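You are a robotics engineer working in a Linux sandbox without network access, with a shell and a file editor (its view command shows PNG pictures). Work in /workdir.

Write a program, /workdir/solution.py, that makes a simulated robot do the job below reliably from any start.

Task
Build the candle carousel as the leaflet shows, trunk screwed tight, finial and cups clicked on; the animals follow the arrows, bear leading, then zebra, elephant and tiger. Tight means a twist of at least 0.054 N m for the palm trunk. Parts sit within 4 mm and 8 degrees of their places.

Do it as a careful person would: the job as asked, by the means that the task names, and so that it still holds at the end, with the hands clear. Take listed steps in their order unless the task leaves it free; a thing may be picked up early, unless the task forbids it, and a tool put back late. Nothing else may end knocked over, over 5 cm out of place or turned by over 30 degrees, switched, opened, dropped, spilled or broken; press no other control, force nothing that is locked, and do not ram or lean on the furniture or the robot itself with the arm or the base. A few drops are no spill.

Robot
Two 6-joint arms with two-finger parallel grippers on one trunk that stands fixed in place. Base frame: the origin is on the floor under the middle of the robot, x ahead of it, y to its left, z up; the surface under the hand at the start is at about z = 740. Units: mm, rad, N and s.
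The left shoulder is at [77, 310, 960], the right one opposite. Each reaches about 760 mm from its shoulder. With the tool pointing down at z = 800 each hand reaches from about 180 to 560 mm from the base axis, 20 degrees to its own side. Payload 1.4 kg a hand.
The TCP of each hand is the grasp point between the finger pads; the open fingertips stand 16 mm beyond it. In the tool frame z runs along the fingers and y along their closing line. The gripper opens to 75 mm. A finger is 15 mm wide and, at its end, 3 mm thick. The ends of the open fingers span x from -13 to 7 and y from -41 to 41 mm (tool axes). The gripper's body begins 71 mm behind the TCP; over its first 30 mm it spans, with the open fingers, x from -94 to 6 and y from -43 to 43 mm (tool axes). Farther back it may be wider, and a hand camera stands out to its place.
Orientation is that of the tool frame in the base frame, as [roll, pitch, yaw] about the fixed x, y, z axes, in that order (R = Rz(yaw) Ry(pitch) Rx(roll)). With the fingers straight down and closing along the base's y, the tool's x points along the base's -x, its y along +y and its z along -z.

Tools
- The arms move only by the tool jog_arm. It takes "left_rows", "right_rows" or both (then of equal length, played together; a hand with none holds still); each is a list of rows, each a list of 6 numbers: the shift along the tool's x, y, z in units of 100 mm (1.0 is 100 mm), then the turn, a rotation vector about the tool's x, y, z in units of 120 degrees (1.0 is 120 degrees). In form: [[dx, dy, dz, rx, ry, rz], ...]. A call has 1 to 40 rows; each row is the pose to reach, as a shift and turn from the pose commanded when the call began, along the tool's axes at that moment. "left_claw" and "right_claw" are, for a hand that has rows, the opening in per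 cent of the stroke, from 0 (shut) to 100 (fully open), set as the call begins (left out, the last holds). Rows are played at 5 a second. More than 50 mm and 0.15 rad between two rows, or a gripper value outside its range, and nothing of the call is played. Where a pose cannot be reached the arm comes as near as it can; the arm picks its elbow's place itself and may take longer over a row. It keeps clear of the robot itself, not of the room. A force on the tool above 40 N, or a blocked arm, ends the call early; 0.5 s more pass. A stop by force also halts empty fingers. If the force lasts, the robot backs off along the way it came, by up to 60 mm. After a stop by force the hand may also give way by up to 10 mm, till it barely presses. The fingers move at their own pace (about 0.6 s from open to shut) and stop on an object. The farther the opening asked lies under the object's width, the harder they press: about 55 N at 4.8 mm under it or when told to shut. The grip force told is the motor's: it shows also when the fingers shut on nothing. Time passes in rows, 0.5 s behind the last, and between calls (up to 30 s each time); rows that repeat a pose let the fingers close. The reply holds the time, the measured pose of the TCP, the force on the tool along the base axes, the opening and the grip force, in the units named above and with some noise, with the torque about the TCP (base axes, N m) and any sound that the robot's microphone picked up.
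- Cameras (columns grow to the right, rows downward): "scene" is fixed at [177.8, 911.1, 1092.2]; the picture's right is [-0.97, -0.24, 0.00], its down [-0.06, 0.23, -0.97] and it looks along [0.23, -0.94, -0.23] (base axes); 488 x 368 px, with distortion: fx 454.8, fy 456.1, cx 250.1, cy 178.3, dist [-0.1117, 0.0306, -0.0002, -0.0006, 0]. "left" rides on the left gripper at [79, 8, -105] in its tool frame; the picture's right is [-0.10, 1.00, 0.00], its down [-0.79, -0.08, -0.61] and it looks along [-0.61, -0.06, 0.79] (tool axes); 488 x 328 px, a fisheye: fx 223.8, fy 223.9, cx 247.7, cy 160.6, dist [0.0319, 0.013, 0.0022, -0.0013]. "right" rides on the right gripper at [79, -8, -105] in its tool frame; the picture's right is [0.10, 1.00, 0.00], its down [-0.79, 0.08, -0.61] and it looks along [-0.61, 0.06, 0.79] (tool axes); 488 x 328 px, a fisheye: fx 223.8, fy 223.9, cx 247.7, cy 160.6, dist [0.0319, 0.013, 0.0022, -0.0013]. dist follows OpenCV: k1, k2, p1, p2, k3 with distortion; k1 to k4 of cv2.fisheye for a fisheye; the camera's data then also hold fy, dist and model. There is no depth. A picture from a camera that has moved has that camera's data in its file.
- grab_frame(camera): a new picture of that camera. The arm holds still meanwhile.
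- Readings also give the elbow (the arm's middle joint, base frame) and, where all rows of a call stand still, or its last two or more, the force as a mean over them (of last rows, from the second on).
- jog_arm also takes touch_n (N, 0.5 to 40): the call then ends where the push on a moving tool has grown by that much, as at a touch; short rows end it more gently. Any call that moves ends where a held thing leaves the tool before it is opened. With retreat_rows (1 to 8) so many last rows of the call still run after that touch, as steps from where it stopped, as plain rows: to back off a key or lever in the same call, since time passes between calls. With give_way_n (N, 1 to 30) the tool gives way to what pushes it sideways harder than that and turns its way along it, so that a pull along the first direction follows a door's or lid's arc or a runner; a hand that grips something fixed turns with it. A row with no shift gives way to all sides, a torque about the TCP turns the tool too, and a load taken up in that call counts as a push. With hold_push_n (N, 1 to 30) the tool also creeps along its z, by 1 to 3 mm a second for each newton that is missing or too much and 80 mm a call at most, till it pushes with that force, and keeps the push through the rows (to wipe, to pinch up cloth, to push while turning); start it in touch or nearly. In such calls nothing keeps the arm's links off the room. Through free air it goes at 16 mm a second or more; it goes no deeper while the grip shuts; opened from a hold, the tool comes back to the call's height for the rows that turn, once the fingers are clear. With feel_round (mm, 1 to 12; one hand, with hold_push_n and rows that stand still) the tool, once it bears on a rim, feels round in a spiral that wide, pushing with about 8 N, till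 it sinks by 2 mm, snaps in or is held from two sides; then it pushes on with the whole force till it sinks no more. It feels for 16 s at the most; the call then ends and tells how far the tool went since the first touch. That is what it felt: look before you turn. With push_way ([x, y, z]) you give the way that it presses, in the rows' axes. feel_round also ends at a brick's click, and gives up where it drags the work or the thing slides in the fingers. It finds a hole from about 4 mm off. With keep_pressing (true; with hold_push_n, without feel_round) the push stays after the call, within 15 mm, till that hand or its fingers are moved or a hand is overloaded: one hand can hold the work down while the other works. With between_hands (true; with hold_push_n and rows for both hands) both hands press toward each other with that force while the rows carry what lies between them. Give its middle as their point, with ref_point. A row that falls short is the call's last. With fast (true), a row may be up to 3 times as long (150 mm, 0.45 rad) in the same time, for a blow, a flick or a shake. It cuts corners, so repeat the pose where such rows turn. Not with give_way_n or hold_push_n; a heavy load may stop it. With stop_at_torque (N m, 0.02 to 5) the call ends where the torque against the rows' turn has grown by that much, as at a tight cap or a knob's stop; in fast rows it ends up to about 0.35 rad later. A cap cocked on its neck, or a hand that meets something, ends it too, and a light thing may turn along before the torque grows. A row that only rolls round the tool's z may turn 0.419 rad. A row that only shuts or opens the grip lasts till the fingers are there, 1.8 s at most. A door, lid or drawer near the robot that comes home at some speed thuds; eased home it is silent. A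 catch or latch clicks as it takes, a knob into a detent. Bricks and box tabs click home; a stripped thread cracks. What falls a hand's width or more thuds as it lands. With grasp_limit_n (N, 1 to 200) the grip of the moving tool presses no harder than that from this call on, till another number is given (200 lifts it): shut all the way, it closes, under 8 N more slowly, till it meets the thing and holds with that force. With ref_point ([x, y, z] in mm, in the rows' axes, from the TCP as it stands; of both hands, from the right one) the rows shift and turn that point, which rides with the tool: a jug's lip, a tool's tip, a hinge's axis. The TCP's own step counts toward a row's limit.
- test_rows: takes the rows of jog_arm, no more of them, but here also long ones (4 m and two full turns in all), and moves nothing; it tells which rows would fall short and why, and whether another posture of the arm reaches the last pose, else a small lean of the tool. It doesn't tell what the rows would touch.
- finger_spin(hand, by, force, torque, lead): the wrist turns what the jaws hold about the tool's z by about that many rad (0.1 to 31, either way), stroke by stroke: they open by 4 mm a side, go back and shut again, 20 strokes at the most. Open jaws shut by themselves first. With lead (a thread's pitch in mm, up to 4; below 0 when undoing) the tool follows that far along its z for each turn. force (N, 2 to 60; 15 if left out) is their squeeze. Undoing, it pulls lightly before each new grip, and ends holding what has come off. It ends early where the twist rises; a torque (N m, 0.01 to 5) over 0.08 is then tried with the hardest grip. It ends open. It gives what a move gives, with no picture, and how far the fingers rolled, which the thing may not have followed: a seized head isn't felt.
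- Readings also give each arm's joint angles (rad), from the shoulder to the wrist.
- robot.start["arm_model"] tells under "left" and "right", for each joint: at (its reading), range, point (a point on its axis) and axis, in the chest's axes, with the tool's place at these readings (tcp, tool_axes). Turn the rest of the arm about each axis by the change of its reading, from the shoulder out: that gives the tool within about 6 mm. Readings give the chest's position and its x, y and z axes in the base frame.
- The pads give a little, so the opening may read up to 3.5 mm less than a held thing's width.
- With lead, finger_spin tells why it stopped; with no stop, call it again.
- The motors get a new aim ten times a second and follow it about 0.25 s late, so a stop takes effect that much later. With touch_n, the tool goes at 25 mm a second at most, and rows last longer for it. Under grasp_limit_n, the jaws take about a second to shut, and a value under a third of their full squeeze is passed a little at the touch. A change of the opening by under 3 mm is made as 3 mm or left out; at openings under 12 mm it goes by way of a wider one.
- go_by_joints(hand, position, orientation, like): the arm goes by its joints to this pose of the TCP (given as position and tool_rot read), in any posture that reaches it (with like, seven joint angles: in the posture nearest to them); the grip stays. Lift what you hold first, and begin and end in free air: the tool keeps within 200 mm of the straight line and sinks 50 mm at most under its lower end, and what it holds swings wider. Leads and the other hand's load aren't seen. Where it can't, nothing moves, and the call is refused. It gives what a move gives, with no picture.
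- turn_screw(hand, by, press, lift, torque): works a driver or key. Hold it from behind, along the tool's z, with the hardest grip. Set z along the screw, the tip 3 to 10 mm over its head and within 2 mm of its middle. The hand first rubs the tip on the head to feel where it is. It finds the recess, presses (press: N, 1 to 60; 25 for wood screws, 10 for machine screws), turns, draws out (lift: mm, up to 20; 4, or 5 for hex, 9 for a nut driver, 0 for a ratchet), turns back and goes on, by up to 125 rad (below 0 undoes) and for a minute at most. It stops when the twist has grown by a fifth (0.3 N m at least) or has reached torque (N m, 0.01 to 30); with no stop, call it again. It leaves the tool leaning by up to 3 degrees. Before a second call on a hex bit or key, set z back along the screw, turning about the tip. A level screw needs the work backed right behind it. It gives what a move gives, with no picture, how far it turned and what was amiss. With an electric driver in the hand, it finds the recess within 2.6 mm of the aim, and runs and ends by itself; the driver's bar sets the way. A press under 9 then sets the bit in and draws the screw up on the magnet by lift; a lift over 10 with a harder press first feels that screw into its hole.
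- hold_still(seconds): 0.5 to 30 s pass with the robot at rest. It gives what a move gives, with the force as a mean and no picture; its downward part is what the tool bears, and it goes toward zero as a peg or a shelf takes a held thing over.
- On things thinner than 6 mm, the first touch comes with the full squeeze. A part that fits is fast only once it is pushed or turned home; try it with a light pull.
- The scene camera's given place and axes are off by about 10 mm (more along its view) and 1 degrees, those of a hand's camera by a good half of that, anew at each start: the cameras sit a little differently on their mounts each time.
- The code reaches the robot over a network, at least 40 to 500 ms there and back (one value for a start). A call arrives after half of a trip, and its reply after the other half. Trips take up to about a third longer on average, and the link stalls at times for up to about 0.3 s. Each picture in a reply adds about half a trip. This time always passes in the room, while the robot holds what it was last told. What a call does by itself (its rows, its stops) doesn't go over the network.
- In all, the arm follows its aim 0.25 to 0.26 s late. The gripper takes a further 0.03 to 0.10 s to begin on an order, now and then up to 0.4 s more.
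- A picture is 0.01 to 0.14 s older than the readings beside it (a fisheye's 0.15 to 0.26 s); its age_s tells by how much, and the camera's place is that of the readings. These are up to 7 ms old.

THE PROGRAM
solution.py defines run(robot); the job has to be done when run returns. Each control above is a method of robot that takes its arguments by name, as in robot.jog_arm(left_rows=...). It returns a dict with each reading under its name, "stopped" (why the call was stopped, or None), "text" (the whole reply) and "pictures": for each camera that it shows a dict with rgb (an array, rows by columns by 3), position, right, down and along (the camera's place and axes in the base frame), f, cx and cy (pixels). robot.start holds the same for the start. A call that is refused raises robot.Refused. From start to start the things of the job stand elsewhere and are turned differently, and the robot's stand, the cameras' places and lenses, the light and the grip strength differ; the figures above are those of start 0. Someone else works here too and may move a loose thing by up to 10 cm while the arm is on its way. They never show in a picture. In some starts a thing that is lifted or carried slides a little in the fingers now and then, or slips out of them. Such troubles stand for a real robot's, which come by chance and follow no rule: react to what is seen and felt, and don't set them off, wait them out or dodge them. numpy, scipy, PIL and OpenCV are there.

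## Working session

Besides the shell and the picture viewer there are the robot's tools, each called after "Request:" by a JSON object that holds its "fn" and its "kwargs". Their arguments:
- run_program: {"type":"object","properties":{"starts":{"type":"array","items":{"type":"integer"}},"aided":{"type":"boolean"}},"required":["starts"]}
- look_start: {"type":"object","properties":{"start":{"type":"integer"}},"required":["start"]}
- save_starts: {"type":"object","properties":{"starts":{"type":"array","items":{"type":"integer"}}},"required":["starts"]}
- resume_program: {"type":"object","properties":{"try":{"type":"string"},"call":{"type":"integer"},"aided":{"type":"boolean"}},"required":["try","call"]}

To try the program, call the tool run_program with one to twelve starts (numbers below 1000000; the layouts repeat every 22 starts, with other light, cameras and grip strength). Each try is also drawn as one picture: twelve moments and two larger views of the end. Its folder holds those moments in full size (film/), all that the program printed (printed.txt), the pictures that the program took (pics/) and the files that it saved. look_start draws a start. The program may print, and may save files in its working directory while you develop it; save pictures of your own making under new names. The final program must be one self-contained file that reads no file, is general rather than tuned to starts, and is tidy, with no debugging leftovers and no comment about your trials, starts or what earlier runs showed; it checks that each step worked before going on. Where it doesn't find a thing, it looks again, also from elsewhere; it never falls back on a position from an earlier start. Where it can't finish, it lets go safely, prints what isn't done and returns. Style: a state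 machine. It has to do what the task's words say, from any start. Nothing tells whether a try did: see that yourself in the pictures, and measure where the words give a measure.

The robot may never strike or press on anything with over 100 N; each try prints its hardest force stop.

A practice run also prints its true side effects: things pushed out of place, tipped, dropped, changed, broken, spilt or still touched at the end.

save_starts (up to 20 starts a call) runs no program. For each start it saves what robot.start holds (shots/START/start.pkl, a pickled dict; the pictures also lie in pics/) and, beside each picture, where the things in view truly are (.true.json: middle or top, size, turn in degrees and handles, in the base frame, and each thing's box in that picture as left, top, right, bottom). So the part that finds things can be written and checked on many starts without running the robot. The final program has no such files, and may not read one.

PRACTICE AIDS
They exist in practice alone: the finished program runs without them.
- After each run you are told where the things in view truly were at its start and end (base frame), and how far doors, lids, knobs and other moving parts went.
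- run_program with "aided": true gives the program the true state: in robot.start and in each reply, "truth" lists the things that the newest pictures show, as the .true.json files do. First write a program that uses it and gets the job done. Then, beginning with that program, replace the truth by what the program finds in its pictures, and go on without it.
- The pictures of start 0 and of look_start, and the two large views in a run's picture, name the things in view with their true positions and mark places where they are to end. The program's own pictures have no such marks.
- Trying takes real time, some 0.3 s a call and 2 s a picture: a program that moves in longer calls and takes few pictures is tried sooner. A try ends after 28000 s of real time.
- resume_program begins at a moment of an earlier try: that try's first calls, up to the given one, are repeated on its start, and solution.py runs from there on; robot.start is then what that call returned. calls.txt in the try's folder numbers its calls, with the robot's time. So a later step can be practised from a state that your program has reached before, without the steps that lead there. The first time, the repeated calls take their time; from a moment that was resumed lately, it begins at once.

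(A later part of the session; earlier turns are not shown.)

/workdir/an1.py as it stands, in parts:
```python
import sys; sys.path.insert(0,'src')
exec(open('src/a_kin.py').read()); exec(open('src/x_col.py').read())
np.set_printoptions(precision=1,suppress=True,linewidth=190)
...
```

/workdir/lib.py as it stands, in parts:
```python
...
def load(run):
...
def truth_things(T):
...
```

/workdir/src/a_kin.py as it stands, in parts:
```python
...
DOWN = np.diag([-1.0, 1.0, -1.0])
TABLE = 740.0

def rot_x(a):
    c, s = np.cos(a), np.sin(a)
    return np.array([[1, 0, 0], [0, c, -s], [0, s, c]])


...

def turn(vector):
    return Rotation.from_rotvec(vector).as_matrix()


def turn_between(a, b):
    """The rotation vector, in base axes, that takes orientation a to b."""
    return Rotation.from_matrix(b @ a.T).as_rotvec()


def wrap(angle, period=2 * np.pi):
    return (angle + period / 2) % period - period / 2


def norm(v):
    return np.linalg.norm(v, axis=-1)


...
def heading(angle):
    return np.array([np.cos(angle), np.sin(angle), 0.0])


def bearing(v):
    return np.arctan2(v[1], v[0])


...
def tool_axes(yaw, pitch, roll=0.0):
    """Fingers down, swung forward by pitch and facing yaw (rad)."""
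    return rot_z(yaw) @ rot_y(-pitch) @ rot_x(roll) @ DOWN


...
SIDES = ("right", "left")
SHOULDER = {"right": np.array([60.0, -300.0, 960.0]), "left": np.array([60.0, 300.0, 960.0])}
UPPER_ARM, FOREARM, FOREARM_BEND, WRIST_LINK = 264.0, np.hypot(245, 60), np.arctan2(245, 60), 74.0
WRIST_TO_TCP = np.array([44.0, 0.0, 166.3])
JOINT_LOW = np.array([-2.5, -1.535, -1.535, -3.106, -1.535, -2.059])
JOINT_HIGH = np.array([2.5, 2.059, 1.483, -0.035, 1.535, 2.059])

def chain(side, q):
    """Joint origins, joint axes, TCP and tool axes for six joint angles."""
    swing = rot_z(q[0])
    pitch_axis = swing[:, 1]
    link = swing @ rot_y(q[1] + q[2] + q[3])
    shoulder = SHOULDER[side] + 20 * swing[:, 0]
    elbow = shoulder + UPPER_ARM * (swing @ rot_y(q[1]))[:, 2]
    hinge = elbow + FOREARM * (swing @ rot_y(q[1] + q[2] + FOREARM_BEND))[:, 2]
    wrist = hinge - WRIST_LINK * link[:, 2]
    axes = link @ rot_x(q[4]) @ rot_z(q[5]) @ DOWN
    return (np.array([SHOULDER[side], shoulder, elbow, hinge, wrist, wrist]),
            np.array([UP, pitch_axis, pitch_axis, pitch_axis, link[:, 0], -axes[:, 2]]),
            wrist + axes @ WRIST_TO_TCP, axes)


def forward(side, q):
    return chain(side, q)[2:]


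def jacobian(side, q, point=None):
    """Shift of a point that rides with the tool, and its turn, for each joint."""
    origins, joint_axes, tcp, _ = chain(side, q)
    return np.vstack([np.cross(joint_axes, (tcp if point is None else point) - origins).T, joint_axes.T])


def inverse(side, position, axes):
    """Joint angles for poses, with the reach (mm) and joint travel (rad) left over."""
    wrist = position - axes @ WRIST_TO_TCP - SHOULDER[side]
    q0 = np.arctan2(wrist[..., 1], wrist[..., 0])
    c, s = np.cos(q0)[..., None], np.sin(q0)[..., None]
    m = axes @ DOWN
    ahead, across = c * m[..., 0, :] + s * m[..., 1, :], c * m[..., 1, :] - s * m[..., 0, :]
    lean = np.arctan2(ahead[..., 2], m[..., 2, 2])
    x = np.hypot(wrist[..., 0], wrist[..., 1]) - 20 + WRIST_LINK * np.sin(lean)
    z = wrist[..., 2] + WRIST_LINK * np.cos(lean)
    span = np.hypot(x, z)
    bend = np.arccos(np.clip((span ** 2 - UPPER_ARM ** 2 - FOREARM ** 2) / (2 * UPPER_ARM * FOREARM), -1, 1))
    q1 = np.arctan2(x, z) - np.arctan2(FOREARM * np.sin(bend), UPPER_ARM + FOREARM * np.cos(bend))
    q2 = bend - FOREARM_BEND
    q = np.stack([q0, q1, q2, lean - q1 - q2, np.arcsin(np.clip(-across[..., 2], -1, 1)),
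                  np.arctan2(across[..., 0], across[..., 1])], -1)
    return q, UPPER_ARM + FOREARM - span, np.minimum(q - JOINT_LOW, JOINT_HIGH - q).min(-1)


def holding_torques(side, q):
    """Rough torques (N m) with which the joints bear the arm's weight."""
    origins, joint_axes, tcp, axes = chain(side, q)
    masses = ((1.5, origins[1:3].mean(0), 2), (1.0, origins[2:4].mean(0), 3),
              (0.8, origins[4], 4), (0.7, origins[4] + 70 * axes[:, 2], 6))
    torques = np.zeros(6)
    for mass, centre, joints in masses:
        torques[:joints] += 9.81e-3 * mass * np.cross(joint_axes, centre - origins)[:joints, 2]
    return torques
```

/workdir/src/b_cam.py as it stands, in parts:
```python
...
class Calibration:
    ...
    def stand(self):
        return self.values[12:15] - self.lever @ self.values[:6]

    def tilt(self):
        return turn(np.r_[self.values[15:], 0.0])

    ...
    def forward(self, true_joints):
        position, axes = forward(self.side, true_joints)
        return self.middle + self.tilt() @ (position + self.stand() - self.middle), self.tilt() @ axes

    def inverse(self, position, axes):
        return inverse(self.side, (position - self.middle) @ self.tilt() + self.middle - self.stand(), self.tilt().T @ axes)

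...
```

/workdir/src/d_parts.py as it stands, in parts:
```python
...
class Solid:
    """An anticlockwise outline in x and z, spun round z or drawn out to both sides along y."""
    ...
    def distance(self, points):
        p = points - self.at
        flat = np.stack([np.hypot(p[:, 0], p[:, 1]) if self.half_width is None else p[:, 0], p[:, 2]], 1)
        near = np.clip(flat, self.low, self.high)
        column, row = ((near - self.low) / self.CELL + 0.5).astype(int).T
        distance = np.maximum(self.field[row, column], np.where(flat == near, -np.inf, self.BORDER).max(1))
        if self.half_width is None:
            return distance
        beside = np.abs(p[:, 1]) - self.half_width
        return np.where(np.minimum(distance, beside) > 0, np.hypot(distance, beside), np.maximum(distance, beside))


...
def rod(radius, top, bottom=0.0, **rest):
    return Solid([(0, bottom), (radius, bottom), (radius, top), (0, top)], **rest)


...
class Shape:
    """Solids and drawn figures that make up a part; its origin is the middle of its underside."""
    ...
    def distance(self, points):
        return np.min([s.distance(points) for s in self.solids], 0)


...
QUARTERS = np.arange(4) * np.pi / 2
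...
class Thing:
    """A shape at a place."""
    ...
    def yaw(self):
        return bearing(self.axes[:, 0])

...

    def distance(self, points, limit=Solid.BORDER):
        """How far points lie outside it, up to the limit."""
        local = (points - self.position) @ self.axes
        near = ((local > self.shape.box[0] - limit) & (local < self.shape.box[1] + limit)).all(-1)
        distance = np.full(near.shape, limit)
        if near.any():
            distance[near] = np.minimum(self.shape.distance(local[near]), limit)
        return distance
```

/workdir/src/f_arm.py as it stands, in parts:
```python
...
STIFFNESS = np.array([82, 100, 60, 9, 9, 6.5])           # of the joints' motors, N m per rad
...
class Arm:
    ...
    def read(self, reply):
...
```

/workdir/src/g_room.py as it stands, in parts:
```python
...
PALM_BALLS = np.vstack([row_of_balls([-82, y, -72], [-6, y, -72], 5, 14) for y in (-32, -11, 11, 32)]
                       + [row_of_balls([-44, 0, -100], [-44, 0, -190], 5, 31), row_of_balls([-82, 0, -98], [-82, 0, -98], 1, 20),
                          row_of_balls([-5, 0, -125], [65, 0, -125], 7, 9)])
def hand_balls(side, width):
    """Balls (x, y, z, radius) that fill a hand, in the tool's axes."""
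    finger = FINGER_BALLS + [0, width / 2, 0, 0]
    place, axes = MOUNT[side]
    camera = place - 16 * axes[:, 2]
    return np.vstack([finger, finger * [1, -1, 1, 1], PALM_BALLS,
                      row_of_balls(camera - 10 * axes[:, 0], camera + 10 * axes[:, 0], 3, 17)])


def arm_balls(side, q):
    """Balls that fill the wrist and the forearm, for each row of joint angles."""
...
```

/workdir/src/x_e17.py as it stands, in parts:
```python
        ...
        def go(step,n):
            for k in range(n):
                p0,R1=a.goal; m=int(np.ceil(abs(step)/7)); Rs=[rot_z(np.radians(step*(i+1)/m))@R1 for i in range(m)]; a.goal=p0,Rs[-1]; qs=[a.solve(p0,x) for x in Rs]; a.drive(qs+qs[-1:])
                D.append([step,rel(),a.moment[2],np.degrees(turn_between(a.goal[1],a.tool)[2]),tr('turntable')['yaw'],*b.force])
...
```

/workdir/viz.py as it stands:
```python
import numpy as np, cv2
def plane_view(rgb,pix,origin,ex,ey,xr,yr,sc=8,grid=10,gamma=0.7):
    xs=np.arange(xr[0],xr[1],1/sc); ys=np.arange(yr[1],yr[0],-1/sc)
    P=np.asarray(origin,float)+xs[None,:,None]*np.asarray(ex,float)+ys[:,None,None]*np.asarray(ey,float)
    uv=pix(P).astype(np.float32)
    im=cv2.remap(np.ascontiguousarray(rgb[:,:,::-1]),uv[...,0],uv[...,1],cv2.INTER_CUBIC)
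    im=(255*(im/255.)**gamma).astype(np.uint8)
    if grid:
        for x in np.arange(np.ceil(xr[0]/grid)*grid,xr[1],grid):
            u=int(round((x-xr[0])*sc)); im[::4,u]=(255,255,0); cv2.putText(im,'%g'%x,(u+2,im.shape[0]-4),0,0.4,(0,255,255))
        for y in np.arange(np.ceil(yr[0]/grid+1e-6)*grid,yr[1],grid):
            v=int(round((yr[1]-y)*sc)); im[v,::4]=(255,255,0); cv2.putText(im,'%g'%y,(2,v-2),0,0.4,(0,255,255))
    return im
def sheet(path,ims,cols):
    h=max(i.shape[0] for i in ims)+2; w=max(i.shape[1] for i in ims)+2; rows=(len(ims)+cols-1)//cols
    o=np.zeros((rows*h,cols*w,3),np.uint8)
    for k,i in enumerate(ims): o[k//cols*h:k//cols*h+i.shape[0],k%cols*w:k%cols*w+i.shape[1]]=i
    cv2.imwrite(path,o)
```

```bash
cd /workdir && python3 - <<'E'
import re
s=open('src/g_room.py').read()
s=s.replace("""    return np.vstack([finger, finger * [1, -1, 1, 1], PALM_BALLS,
""","""    return np.vstack([finger, finger * [1, -1, 1, 1], PALM_BALLS, np.r_[place, 15],
""")
open('src/g_room.py','w').write(s)
s=open('src/d_parts.py').read()
s=s.replace("distance = np.maximum(self.field[row, column], np.where(flat == near, -np.inf, self.BORDER).max(1))","distance = self.field[row, column] + norm(flat - near)")
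s=s.replace("def distance(self, points, limit=Solid.BORDER):","def distance(self, points, limit):")
open('src/d_parts.py','w').write(s)
E
cat > g6.py <<'E'
from lib import *
def layout(st):
    T={}
    for f in glob.glob(f'shots/{st}/pics/*.true.json'):
        j=json.load(open(f)); j=j if isinstance(j,list) else j.get('things',j)
        for t in j: T[(t['name'],tuple(t['centre']))]=t
    return truth_things(T.values())
def clear(things,side,P,R,w):
    q,reach,trav=inverse(side,P,R); ok=(reach>3)&(trav>0.08); c=np.full(len(P),-99.)
    if ok.any():
        H=hand_balls(side,w); B=P[ok,None]+H[:,:3]@R[ok].mT; A=arm_balls(side,q[ok]); r=np.r_[H[:,3],A[0,:,3]]; B=np.concatenate([B,A[...,:3]],1)
        d=B[...,2]-TABLE
        for t in things: d=np.minimum(d,t.distance(B,70))
        c[ok]=(d-r).min(1)
    return c,reach
if __name__=='__main__':
  YP=np.array([(y,p) for y in range(-180,180,10) for p in range(-30,56,5)]); RR=np.array([tool_axes(*np.radians(x)) for x in YP])
  for st in range(22):
    W=layout(st); b=[t for t in W if t.name=='base'][0]; c=b.position
    th=[t for t in W if t.name in('rack','candle')]+[Thing('turntable',c+[0,0,34]),Thing('trunk',c+[0,0,68]),Thing('crown',c+[0,0,138]),Thing('fan',c+[0,0,160]),Thing('finial',c+[0,0,188]),Thing('x',c+[0,0,40],shape=Shape(rod(48,44,plain=True)))]
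    out=[]
    for a in sorted(wrap(QUARTERS+np.pi/4+b.yaw())):
        s=c+78*heading(a); o=[]
        for hs,w in (((781,795),26),((822,848),22)):
            best=(999,)
            for side in SIDES:
                cl=np.min([clear(th,side,s*[1,1,0]+[0,0,h]-RR@[0,0,9],RR,w)[0] for h in hs],0); cost=np.where(cl>6,abs(YP[:,1]),999); k=cost.argmin()
                best=min(best,(cost[k],side[0],YP[k,0]))
            o.append('%s%d/%d'%(best[1],best[0],best[2]) if best[0]<999 else '---')
        out.append('%4d: %-20s'%(np.degrees(a),' '.join(o)))
    print(st,c[:2].astype(int),len(th)-6,*out)
E
time python3 g6.py
```

```text
0 [ 485 -131] 5 -136: r55/20 r20/-100       -45: --- r15/-80            44: --- ---               134: l55/-50 r15/100     
1 [ 533 -115] 5 -135: r55/20 r15/-100       -45: --- r30/-100           45: --- ---               135: l55/-50 r15/110     
2 [ 524 -205] 5 -136: r55/20 r10/-110       -45: --- r30/-100           44: --- ---               134: l55/-40 r15/100     
3 [ 562 -134] 5 -134: r55/30 r15/-100       -44: --- ---                45: --- ---               136: l55/-40 r15/120     
4 [ 573 -123] 5 -134: r55/30 r15/-100       -44: --- ---                45: --- ---               136: l55/-40 r15/130     
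5 [ 533 -115] 5 -135: r55/20 r15/-100       -45: --- r30/-100           45: --- ---               135: l55/-50 r15/110     
6 [ 483 -115] 5 -135: r55/20 r15/-100       -45: --- r15/-80            45: --- ---               135: l55/-50 r15/100     
7 [461 -80] 5 -132: r55/30 l20/-170       -43: --- r15/-70            47: --- l20/80            137: l55/-60 r10/160     
8 [ 433 -115] 5 -135: r55/20 r15/-100       -45: --- r15/-80            45: --- l15/80            135: l55/-60 r15/100     
9 [ 533 -165] 5 -135: r55/20 r10/-110       -45: --- r30/-100           45: --- ---               135: l55/-40 r15/100     
10 [ 433 -115] 5 -135: r55/20 r15/-100       -45: --- r15/-80            45: --- l15/80            135: l55/-40 r15/100     
11 [ 383 -165] 5 -135: r55/50 r10/-110       -45: --- r10/-20            45: --- r10/70            135: l55/-50 r10/160     
12 [ 472 -147] 5 -136: r55/20 r20/-110       -45: --- r15/-80            44: --- ---               134: l55/-40 r15/100     
13 [ 483 -215] 5 -135: r55/20 r10/-110       -45: --- r15/-80            45: --- ---               135: l55/-20 r15/100     
14 [ 483 -215] 5 -135: r55/20 r10/-110       -45: --- r15/-80            45: --- ---               135: l55/-30 r15/100     
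15 [ 433 -115] 5 -135: r55/20 r15/-100       -45: --- r15/-80            45: --- l15/80            135: l55/-50 r15/100     
16 [ 533 -115] 5 -135: r55/20 r15/-100       -45: --- r30/-100           45: --- ---               135: l55/-60 r15/110     
17 [584 -91] 5 -131: r55/30 r15/-100       -40: --- ---                49: --- ---               139: l55/-30 r15/140     
18 [ 417 -148] 5 -142: r55/20 r20/-100       -52: --- r10/-30            37: --- ---               127: l55/-70 r10/150     
19 [ 555 -116] 5 -148: r55/10 r25/-100       -58: --- r20/-100           32: --- ---               121: r55/-40 r15/130     
20 [ 567 -124] 5 -136: r55/20 r20/-100       -45: --- ---                44: --- ---               134: l55/-30 r15/120     
21 [ 531 -160] 5 -132: r55/30 r10/-110       -43: --- r30/-100           47: --- ---               137: l55/-50 r15/110     
real	0m16.338s
user	0m15.271s
sys	0m1.243s
```

```bash
cd /workdir && cat > g7.py <<'E'
from g6 import *
YP=np.array([(y,p) for y in range(-180,180,10) for p in range(-45,61,5)]); RR=np.array([tool_axes(*np.radians(x)) for x in YP])
for c in ([383,-165],[433,-115],[483,-215],[533,-115],[584,-91]):
    c=np.array(c+[740.])
    th=[Thing('base',c),Thing('turntable',c+[0,0,34]),Thing('trunk',c+[0,0,68]),Thing('crown',c+[0,0,138]),Thing('fan',c+[0,0,160]),Thing('finial',c+[0,0,188]),Thing('x',c+[0,0,40],shape=Shape(rod(48,44,plain=True)))]
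    print(c)
    for a in range(-180,180,30):
        s=c+78*heading(np.radians(a)); o=[]
        for side in SIDES:
            P=s*[1,1,0]+[0,0,782]-RR@[0,0,11]
            cl=np.min([clear(th,side,P+[0,0,h],RR,26)[0] for h in (0,13)],0)
            for sg in (1,-1):
                K=np.flatnonzero((cl>3)&(YP[:,1]*sg>0))
                if not len(K): o.append('-'); continue
                F=np.array([0.28/np.abs(jacobian(side,inverse(side,P[k],RR[k])[0])[2]/1000/STIFFNESS).max() for k in K])
                k=K[F.argmax()]; k2=K[cl[K].argmax()]; o.append('%s n%d %d/%d c%d F%d; %d/%d c%d'%(side[0],len(K),*YP[k],cl[k],F.max(),*YP[k2],cl[k2]))
        print('%4d'%a,*['%-38s'%x for x in o])
E
time python3 g7.py
```

```text
[ 383. -165.  740.]
-180 r n11 -10/50 c4 F27; 0/55 c15          r n23 -100/-15 c5 F31; 160/-45 c12     l n14 -10/50 c4 F31; 0/55 c15          l n4 -180/-40 c12 F18; -180/-45 c17   
-150 r n4 60/55 c4 F27; 60/60 c9            r n31 -70/-10 c4 F36; -110/-45 c8      l n3 -10/60 c7 F26; 0/60 c11           l n3 -180/-35 c4 F19; -180/-45 c10    
-120 r n14 60/50 c7 F30; 80/55 c9           r n36 -40/-10 c4 F40; -100/-40 c11     -                                      l n1 -180/-45 c6 F17; -180/-45 c6     
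 -90 r n10 60/55 c4 F26; 90/55 c15          r n29 -10/-10 c4 F30; -90/-45 c17      -                                      -                                     
 -60 r n3 90/55 c4 F23; 90/60 c11           r n17 20/-10 c4 F29; -90/-45 c10       -                                      -                                     
 -30 -                                      r n11 50/-10 c4 F34; -70/-45 c8        -                                      -                                     
   0 -                                      r n10 80/-10 c4 F43; 80/-20 c6         -                                      -                                     
  30 -                                      r n17 110/-10 c4 F35; 110/-45 c7       l n1 -110/60 c7 F23; -110/60 c7        l n2 70/-40 c5 F18; 70/-45 c8         
  60 -                                      r n26 140/-10 c4 F35; 110/-45 c7       l n11 -100/55 c9 F28; -90/60 c11       l n4 70/-40 c10 F18; 70/-40 c10       
  90 -                                      r n18 110/-40 c12 F23; 110/-45 c12     l n19 -100/50 c4 F29; -90/55 c15       l n8 50/-35 c5 F19; 70/-45 c12        
 120 r n6 -50/50 c4 F27; -30/60 c9          r n16 110/-40 c10 F22; 100/-45 c10     l n19 -100/60 c7 F22; -90/60 c11       l n22 40/-10 c4 F34; 40/-45 c7        
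 150 r n14 -10/55 c9 F29; 0/60 c11          r n15 120/-40 c7 F22; 160/-40 c10      l n19 -10/55 c9 F26; 0/60 c11          l n10 60/-25 c3 F24; -180/-45 c10     
[ 433. -115.  740.]
-180 r n19 -10/50 c4 F26; 0/55 c15          r n15 -90/-25 c3 F23; 160/-45 c12      l n17 0/50 c7 F31; 0/55 c15            l n5 -150/-40 c7 F18; -170/-45 c14    
-150 r n19 70/60 c7 F26; 0/60 c11           r n27 -70/-10 c4 F35; -100/-45 c7      l n8 0/55 c4 F27; 0/60 c11             l n2 -170/-40 c11 F18; -170/-40 c11   
-120 r n19 70/50 c4 F30; 90/60 c11          r n31 -40/-10 c4 F45; -100/-40 c11     -                                      l n2 -170/-40 c7 F18; -170/-45 c7     
 -90 r n13 70/55 c10 F26; 90/55 c15         r n18 -10/-10 c4 F31; -90/-45 c17      -                                      -                                     
 -60 r n5 100/55 c9 F23; 90/60 c11          r n10 20/-10 c4 F29; -90/-45 c10       -                                      -                                     
 -30 -                                      r n5 -70/-40 c5 F19; -70/-45 c8        -                                      -                                     
   0 -                                      r n1 -70/-45 c4 F18; -70/-45 c4        -                                      -                                     
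  30 -                                      r n10 110/-10 c4 F36; 120/-45 c6       l n1 -110/60 c7 F21; -110/60 c7        l n1 80/-45 c7 F18; 80/-45 c7         
  60 -                                      r n21 140/-10 c4 F35; 140/-45 c7       l n8 -90/55 c4 F26; -90/60 c11         l n4 80/-40 c9 F18; 70/-40 c10        
  90 r n1 -50/60 c7 F22; -50/60 c7          r n15 160/-30 c4 F22; 120/-40 c10      l n18 -100/50 c4 F29; -90/55 c15       l n8 50/-35 c5 F19; 80/-45 c14        
 120 r n7 -50/50 c4 F26; -30/60 c9          r n12 120/-40 c9 F21; 120/-45 c9       l n19 -100/60 c7 F26; -90/60 c11       l n19 40/-10 c4 F35; 70/-45 c7        
 150 r n14 -20/50 c4 F28; 0/60 c11          r n12 110/-40 c5 F22; 160/-40 c10      l n19 0/55 c4 F28; 0/60 c11            l n17 70/-15 c5 F31; -170/-45 c8      
[ 483. -215.  740.]
-180 r n19 -30/55 c4 F26; 0/55 c15          r n23 -100/-10 c4 F35; 140/-45 c8      l n10 0/55 c15 F28; 0/55 c15           -                                     
-150 r n19 60/55 c4 F26; 0/60 c11           r n31 -70/-10 c4 F38; -120/-45 c9      l n1 -10/60 c7 F21; -10/60 c7          -                                     
-120 r n16 50/50 c4 F30; 30/60 c9           r n23 -40/-10 c4 F36; -100/-40 c11     -                                      -                                     
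 -90 r n9 90/50 c7 F27; 80/55 c13           r n11 -10/-10 c4 F30; -90/-45 c17      -                                      -                                     
 -60 r n2 90/55 c4 F24; 80/60 c7            r n6 -90/-40 c7 F19; -90/-45 c10       -                                      -                                     
 -30 -                                      r n2 -90/-45 c6 F17; -90/-45 c6        -                                      -                                     
   0 -                                      -                                      -                                      -                                     
  30 -                                      r n15 110/-10 c4 F34; 110/-45 c7       -                                      -                                     
  60 -                                      r n17 140/-15 c5 F31; 110/-45 c7       l n3 -90/55 c4 F22; -90/60 c11         -                                     
  90 r n3 -60/55 c4 F23; -60/60 c11         r n11 140/-35 c6 F19; 110/-45 c12      l n14 -100/50 c4 F31; -90/55 c15       -                                     
 120 r n11 -30/55 c4 F28; -30/60 c9         r n10 100/-40 c9 F22; 100/-45 c10      l n19 -100/60 c7 F24; -90/60 c11       l n4 70/-35 c6 F20; 70/-45 c7         
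 150 r n18 -30/50 c7 F31; 0/60 c11          r n10 100/-45 c7 F21; 120/-45 c9       l n19 0/55 c4 F28; 0/60 c11            l n2 -170/-40 c5 F18; -170/-45 c8     
[ 533. -115.  740.]
-180 r n19 -30/55 c4 F26; 0/55 c15          r n17 -100/-25 c5 F24; 150/-45 c10     l n16 10/50 c4 F30; 0/55 c15           l n2 -160/-40 c9 F18; -160/-45 c12    
-150 r n19 70/60 c7 F27; 0/60 c11           r n25 -70/-10 c4 F35; -100/-45 c7      l n5 10/55 c9 F27; 0/60 c11            -                                     
-120 r n19 70/50 c4 F30; 90/60 c11          r n15 -40/-10 c4 F44; -100/-40 c11     -                                      -                                     
 -90 r n13 70/55 c10 F26; 90/55 c15         r n8 -110/-40 c9 F19; -90/-45 c17      -                                      -                                     
 -60 r n3 90/55 c4 F22; 90/60 c11           r n5 -110/-45 c7 F18; -90/-45 c10      -                                      -                                     
 -30 -                                      r n1 -100/-45 c4 F17; -100/-45 c4      -                                      -                                     
   0 -                                      -                                      -                                      -                                     
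  30 -                                      -                                      -                                      -                                     
  60 -                                      r n5 140/-25 c5 F23; 140/-45 c7        l n3 -90/55 c4 F28; -90/60 c11         -                                     
  90 -                                      r n6 150/-35 c6 F20; 140/-45 c7        l n14 -90/50 c7 F31; -90/55 c15        l n2 80/-40 c13 F18; 80/-45 c14       
 120 r n8 -30/55 c4 F25; -30/60 c9          r n7 150/-35 c4 F20; 130/-45 c9        l n19 -90/55 c4 F27; -90/60 c11        l n6 80/-35 c5 F20; 80/-45 c8         
 150 r n17 -20/50 c4 F29; 0/60 c11          r n8 120/-40 c7 F19; 120/-45 c9        l n19 10/60 c7 F26; 0/60 c11           l n13 70/-10 c4 F36; -160/-45 c7      
[584. -91. 740.]
-180 r n19 -30/55 c4 F27; 0/55 c15          r n9 -90/-25 c3 F23; 140/-45 c8        l n16 10/50 c4 F29; 0/55 c15           l n2 -160/-40 c9 F18; -160/-45 c12    
-150 r n19 70/60 c7 F25; 0/60 c11           r n20 -70/-10 c4 F35; -100/-45 c7      l n5 10/55 c9 F27; 0/60 c11            -                                     
-120 r n18 70/50 c4 F31; 90/60 c11          r n8 -80/-35 c5 F19; -100/-40 c11      -                                      -                                     
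 -90 r n11 70/55 c10 F27; 90/55 c15         r n4 -100/-40 c11 F18; -90/-45 c17     -                                      -                                     
 -60 r n1 80/60 c7 F22; 80/60 c7            r n2 -100/-40 c5 F18; -100/-45 c8      -                                      -                                     
 -30 -                                      -                                      -                                      -                                     
   0 -                                      -                                      -                                      -                                     
  30 -                                      -                                      -                                      -                                     
  60 -                                      -                                      l n1 -80/60 c7 F23; -80/60 c7          -                                     
  90 -                                      r n3 150/-35 c6 F20; 150/-45 c6        l n10 -80/50 c4 F27; -90/55 c15        l n2 90/-40 c12 F19; 90/-45 c17       
 120 r n5 -30/55 c4 F26; -30/60 c9          r n5 150/-35 c4 F20; 140/-45 c9        l n19 -90/55 c4 F28; -90/60 c11        l n2 80/-40 c8 F18; 80/-45 c8         
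 150 r n16 -30/50 c7 F29; 0/60 c11          r n6 150/-40 c9 F19; 130/-45 c9        l n19 10/60 c7 F22; 0/60 c11           l n5 80/-30 c4 F21; -150/-45 c6       
real	0m8.941s
user	0m8.199s
sys	0m0.842s
```

```bash
cd /workdir && cp -r src src_old1 && python3 - <<'E'
s=open('src/a_kin.py').read()
a=s.index('def rot_x(a)'); b=s.index('def turn(vector)')
s=s[:a]+'''def rotation(axis, angle):
    """Rotations about a base axis, one for each angle."""
    i, j = (axis + 1) % 3, (axis + 2) % 3
    m = np.zeros(np.shape(angle) + (3, 3))
    m[..., axis, axis], m[..., i, i], m[..., j, j] = 1, np.cos(angle), np.cos(angle)
    m[..., j, i], m[..., i, j] = np.sin(angle), -np.sin(angle)
    return m


rot_x, rot_y, rot_z = (partial(rotation, axis) for axis in range(3))


'''+s[b:]
s=s.replace("import re\n","from functools import partial\n")
s=s.replace("return Rotation.from_matrix(b @ a.T).as_rotvec()","return Rotation.from_matrix(b @ a.mT).as_rotvec()")
s=s.replace("    return np.array([np.cos(angle), np.sin(angle), 0.0])","    return rot_z(angle)[..., 0]")
s=s.replace("return np.arctan2(v[1], v[0])","return np.arctan2(v[..., 1], v[..., 0])")
a=s.index('def chain(side, q)'); b=s.index('def forward(side, q)')
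s=s[:a]+'''def chain(side, q):
    """Joint origins, joint axes, TCP and tool axes for six joint angles, or for rows of them."""
    q = np.moveaxis(q, -1, 0)
    swing = rot_z(q[0])
    link = swing @ rot_y(q[1] + q[2] + q[3])
    shoulder = SHOULDER[side] + 20 * swing[..., 0]
    elbow = shoulder + UPPER_ARM * (swing @ rot_y(q[1]))[..., 2]
    hinge = elbow + FOREARM * (swing @ rot_y(q[1] + q[2] + FOREARM_BEND))[..., 2]
    wrist = hinge - WRIST_LINK * link[..., 2]
    axes = link @ rot_x(q[4]) @ rot_z(q[5]) @ DOWN
    return (np.stack([shoulder - 20 * swing[..., 0], shoulder, elbow, hinge, wrist, wrist], -2),
            np.stack([swing[..., 2], *[swing[..., 1]] * 3, link[..., 0], -axes[..., 2]], -2),
            wrist + axes @ WRIST_TO_TCP, axes)


'''+s[b:]
s=s.replace("""    return np.vstack([np.cross(joint_axes, (tcp if point is None else point) - origins).T, joint_axes.T])""",
"""    levers = (tcp if point is None else point)[..., None, :] - origins
    return np.concatenate([np.cross(joint_axes, levers), joint_axes], -1).mT""")
s=s.replace('''with the reach (mm) and joint travel (rad) left over."""''','''with the reach (mm) left over."""''')
s=s.replace("return q, UPPER_ARM + FOREARM - span, np.minimum(q - JOINT_LOW, JOINT_HIGH - q).min(-1)","return q, UPPER_ARM + FOREARM - span")
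a=s.index('def holding_torques')
s=s[:a]+'''def travel_left(q):
    """How far (rad) the joint that is nearest to a stop still has to go."""
    return np.minimum(q - JOINT_LOW, JOINT_HIGH - q).min(-1)


def holding_torques(side, q):
    """Rough torques (N m) with which the joints bear the arm's weight."""
    origins, joint_axes, _, axes = chain(side, q)
    masses = ((1.5, origins[..., 1:3, :].mean(-2), 2), (1.0, origins[..., 2:4, :].mean(-2), 3),
              (0.8, origins[..., 4, :], 4), (0.7, origins[..., 4, :] + 70 * axes[..., 2], 6))
    return sum(9.81e-3 * mass * np.cross(joint_axes, centre[..., None, :] - origins)[..., 2] * (np.arange(6) < joints)
               for mass, centre, joints in masses)
'''
open('src/a_kin.py','w').write(s)
s=open('src/b_cam.py').read()
s=s.replace("return self.middle + self.tilt() @ (position + self.stand() - self.middle), self.tilt() @ axes","return self.middle + (position + self.stand() - self.middle) @ self.tilt().T, self.tilt() @ axes")
open('src/b_cam.py','w').write(s)
E
python3 - <<'E'
import numpy as np
A={};B={}
exec(open('/workdir/src_old1/a_kin.py').read(),A); exec(open('/workdir/src/a_kin.py').read(),B)
q=np.random.uniform(-1,1,(5,6))
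for f in ('jacobian','holding_torques'): print(np.abs(B[f]('left',q)-[A[f]('left',x) for x in q]).max(),np.abs(B[f]('left',q[0])-A[f]('left',q[0])).max())
E
cat src_old1/x_e8.py src_old1/x_e9.py src_old1/x_e10.py src_old1/x_e11.py src_old1/x_e17.py
```

```text
0.0 0.0
0.0 0.0
def run(robot):
    a,b=begin(robot,'011_start10/cal'); D=[]
    a.swing([430,-115,860],ori(26,10)); q0=a.solve([430,-115,860],ori(26,10))
    def go(d,n=1):
        r=a.drive([q0+d*1e-3]*n); D.append(np.r_[d,(a.joints-q0)*1e3,r['right_position'],r['right_tool_rot'],r['t'],a.force,a.moment])
    for v in list(np.arange(0,30,1.5))+list(np.arange(30,-30,-1.5))+list(np.arange(-30,30,4))+list(np.arange(30,-30,-10)): go(v*np.array([.6,1,-1,1,1,1]))
    for A,dec,per in ((20,0.7,1),(20,0.7,2),(25,0.8,1),(-25,0.8,1),(-20,0.7,2)):
        go(np.array([.6,1,-1,1,1,1])*30*np.sign(-A))
        a.drive([q0+FRICTION/0.012*A*1e-3*(-dec)**k*[1,1,-1,1,1,1] for k in range(9) for _ in range(per)]+[q0]); go(np.zeros(6))
    np.save('D.npy',np.array(D)); print(X.last['text'])
def run(robot):
    try:
        a,b=begin(robot); W=X.W
        R=ori(az(a,W['collar'].position),10); pick(a,'collar',R,9,45,g=(0,0,7),top=850)
        R=ori(az(a,W['base'].position),10); a.swing([*W['base'].position[:2],850],R); B=inspect(a,'base',R,60,((0,0,50),(-50,50,40),(-50,-50,40)))
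        mark('collar'); t=hand_for(a,B.point([0,0,60]),R)
        for o in [(0,0),(2.5,0),(0,2.5),(-3.5,0),(0,-4),(3,4)]:
            q=t+[*o,0]; a.glide(q+[0,0,20],R); a.glide(q+[0,0,3]); p0=a.tcp.copy()
            feel(a); print(o,'from',p0-t,'to',a.tcp-t,'F',a.force,'w',a.width,trs('base'))
            if o!=(3,4): recover(a,t[2]+25-a.tcp[2]); check(a)
        mark('on')
    finally: save()
def run(robot):
    try:
        a,b=begin(robot,'014_start32/collar'); W=X.W; B=W['base']
        R=ori(az(a,B.position),10); t=hand_for(a,B.point([0,0,60]),R); peck(a,t,R); sink(a,t[2]-41); release(a,30,70)
        R=ori(az(a,W['turntable'].position),15); pick(a,'turntable',R,24,45,g=(0,0,5),top=850,spots=((0,0,70),(-60,50,60),(-60,-50,60)))
        R=ori(az(a,B.position),15); a.swing([*B.position[:2]+[-30,0],880],R); s=look(a,'base'); n=fit(B,[s],doubt(2,0.02,0.3),[held(a),W['collar']]); print(n.position,n.match); check(a); mark('tt')
        t=hand_for(a,B.point([0,0,60]),R)
        for o in [(3,0),(0,-3),(-2,0),(0,2),(0,0)]:
            ok=peck(a,t,R,offs=[o],names=['turntable','base'])
        sink(a,t[2]-29); release(a,36,50); look(a,'tt')
        for d in ((0,0),(-50,50),(-50,-50),(40,0)): a.swing(B.point([0,0,95])+[*d,0],R); look(a,'tt')
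        mark('tt_on')
    finally: save()
def pocket(T,k,z=DISC_TOP): return Thing('bear',T.point(POCKET_RADIUS*heading(k*np.pi/2)+[0,0,z]),T.axes@rot_z((k+1)*np.pi/2))
def fit_tt(a,S,turn_z=0.1):
    T=X.W['turntable']; n=fit(T,S,doubt(1,turn_z,0.4),[X.W[k] for k in('bear','zebra','elephant','tiger')]+([held(a)] if a.held else [])); X.W['turntable']=n; print('tt',n.position,'%.1f'%np.degrees(n.yaw()),'%.2f'%n.match,trs('turntable')); return n
def run(robot):
    try:
        a,b=begin(robot,'015_start32/tt_on'); W=X.W; B=W['base']; W['turntable']=Thing('turntable',[433,-114.3,774],rot_z(np.radians(131)))
        A=W['bear']; R=tool_axes(A.yaw(),np.radians(10)); pick(a,'bear',R,25,32,g=(0,0,5),top=860)
        S=[]; T=W['turntable']; P=pocket(T,2); print('pocket',P.position,np.degrees(P.yaw()))
        R=P.axes@a.held[2].T; t=hand_for(a,P.position,R)
        for d in ((0,0,60),(-40,40,50),(-40,-40,50)): a.swing(t+d,R); S.append(look(a,'tt'))
        T=fit_tt(a,S); mark('bear')
        for o,dy in [((0,0),0),((2,0),0),((-2,0),0),((0,2),0),((0,-2),0),((0,3.5),0),((0,0),4),((0,0),-7),((0,0),0)]:
            P=pocket(T,2); R=rot_z(np.radians(dy))@P.axes@a.held[2].T; t=hand_for(a,P.point([*o,0]),R); print(o,dy)
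            peck(a,t,R,depth=10,offs=[(0,0)],names=['turntable','bear']); 
            a.glide(t+[0,0,25],learn=False); s,_=check(a); T=fit_tt(a,[s])
        P=pocket(T,2); R=P.axes@a.held[2].T; t=hand_for(a,P.position,R); peck(a,t,R,depth=10); release(a,24,50); look(a,'bear'); mark('bear_on')
    finally: save()
def rel(): return wrap(tr('trunk')['yaw']-tr('turntable')['yaw'],360)
def run(robot):
    try:
        a,b=begin(robot,'021_start32/hold'); W=X.W; T=W['turntable']; c=T.position
        call('go_by_joints',hand='right',position=robot.start['right_position'],orientation=robot.start['right_tool_rot'],like=robot.start['right_joint angles']); a.aim=a.joints.copy(); a.goal=a.tcp.copy(),a.tool.copy(); D=[]
        def go(step,n):
            for k in range(n):
                p0,R1=a.goal; m=int(np.ceil(abs(step)/7)); Rs=[rot_z(np.radians(step*(i+1)/m))@R1 for i in range(m)]; a.goal=p0,Rs[-1]; qs=[a.solve(p0,x) for x in Rs]; a.drive(qs+qs[-1:])
                D.append([step,rel(),a.moment[2],np.degrees(turn_between(a.goal[1],a.tool)[2]),tr('turntable')['yaw'],*b.force])
        for cyc in range(3):
            go(20,3); go(4,18); go(-20,3); go(-3,24)
        go(-5,8)
        np.save('D.npy',np.array(D)); print(np.array(D)[-10:])
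    finally: save()
```

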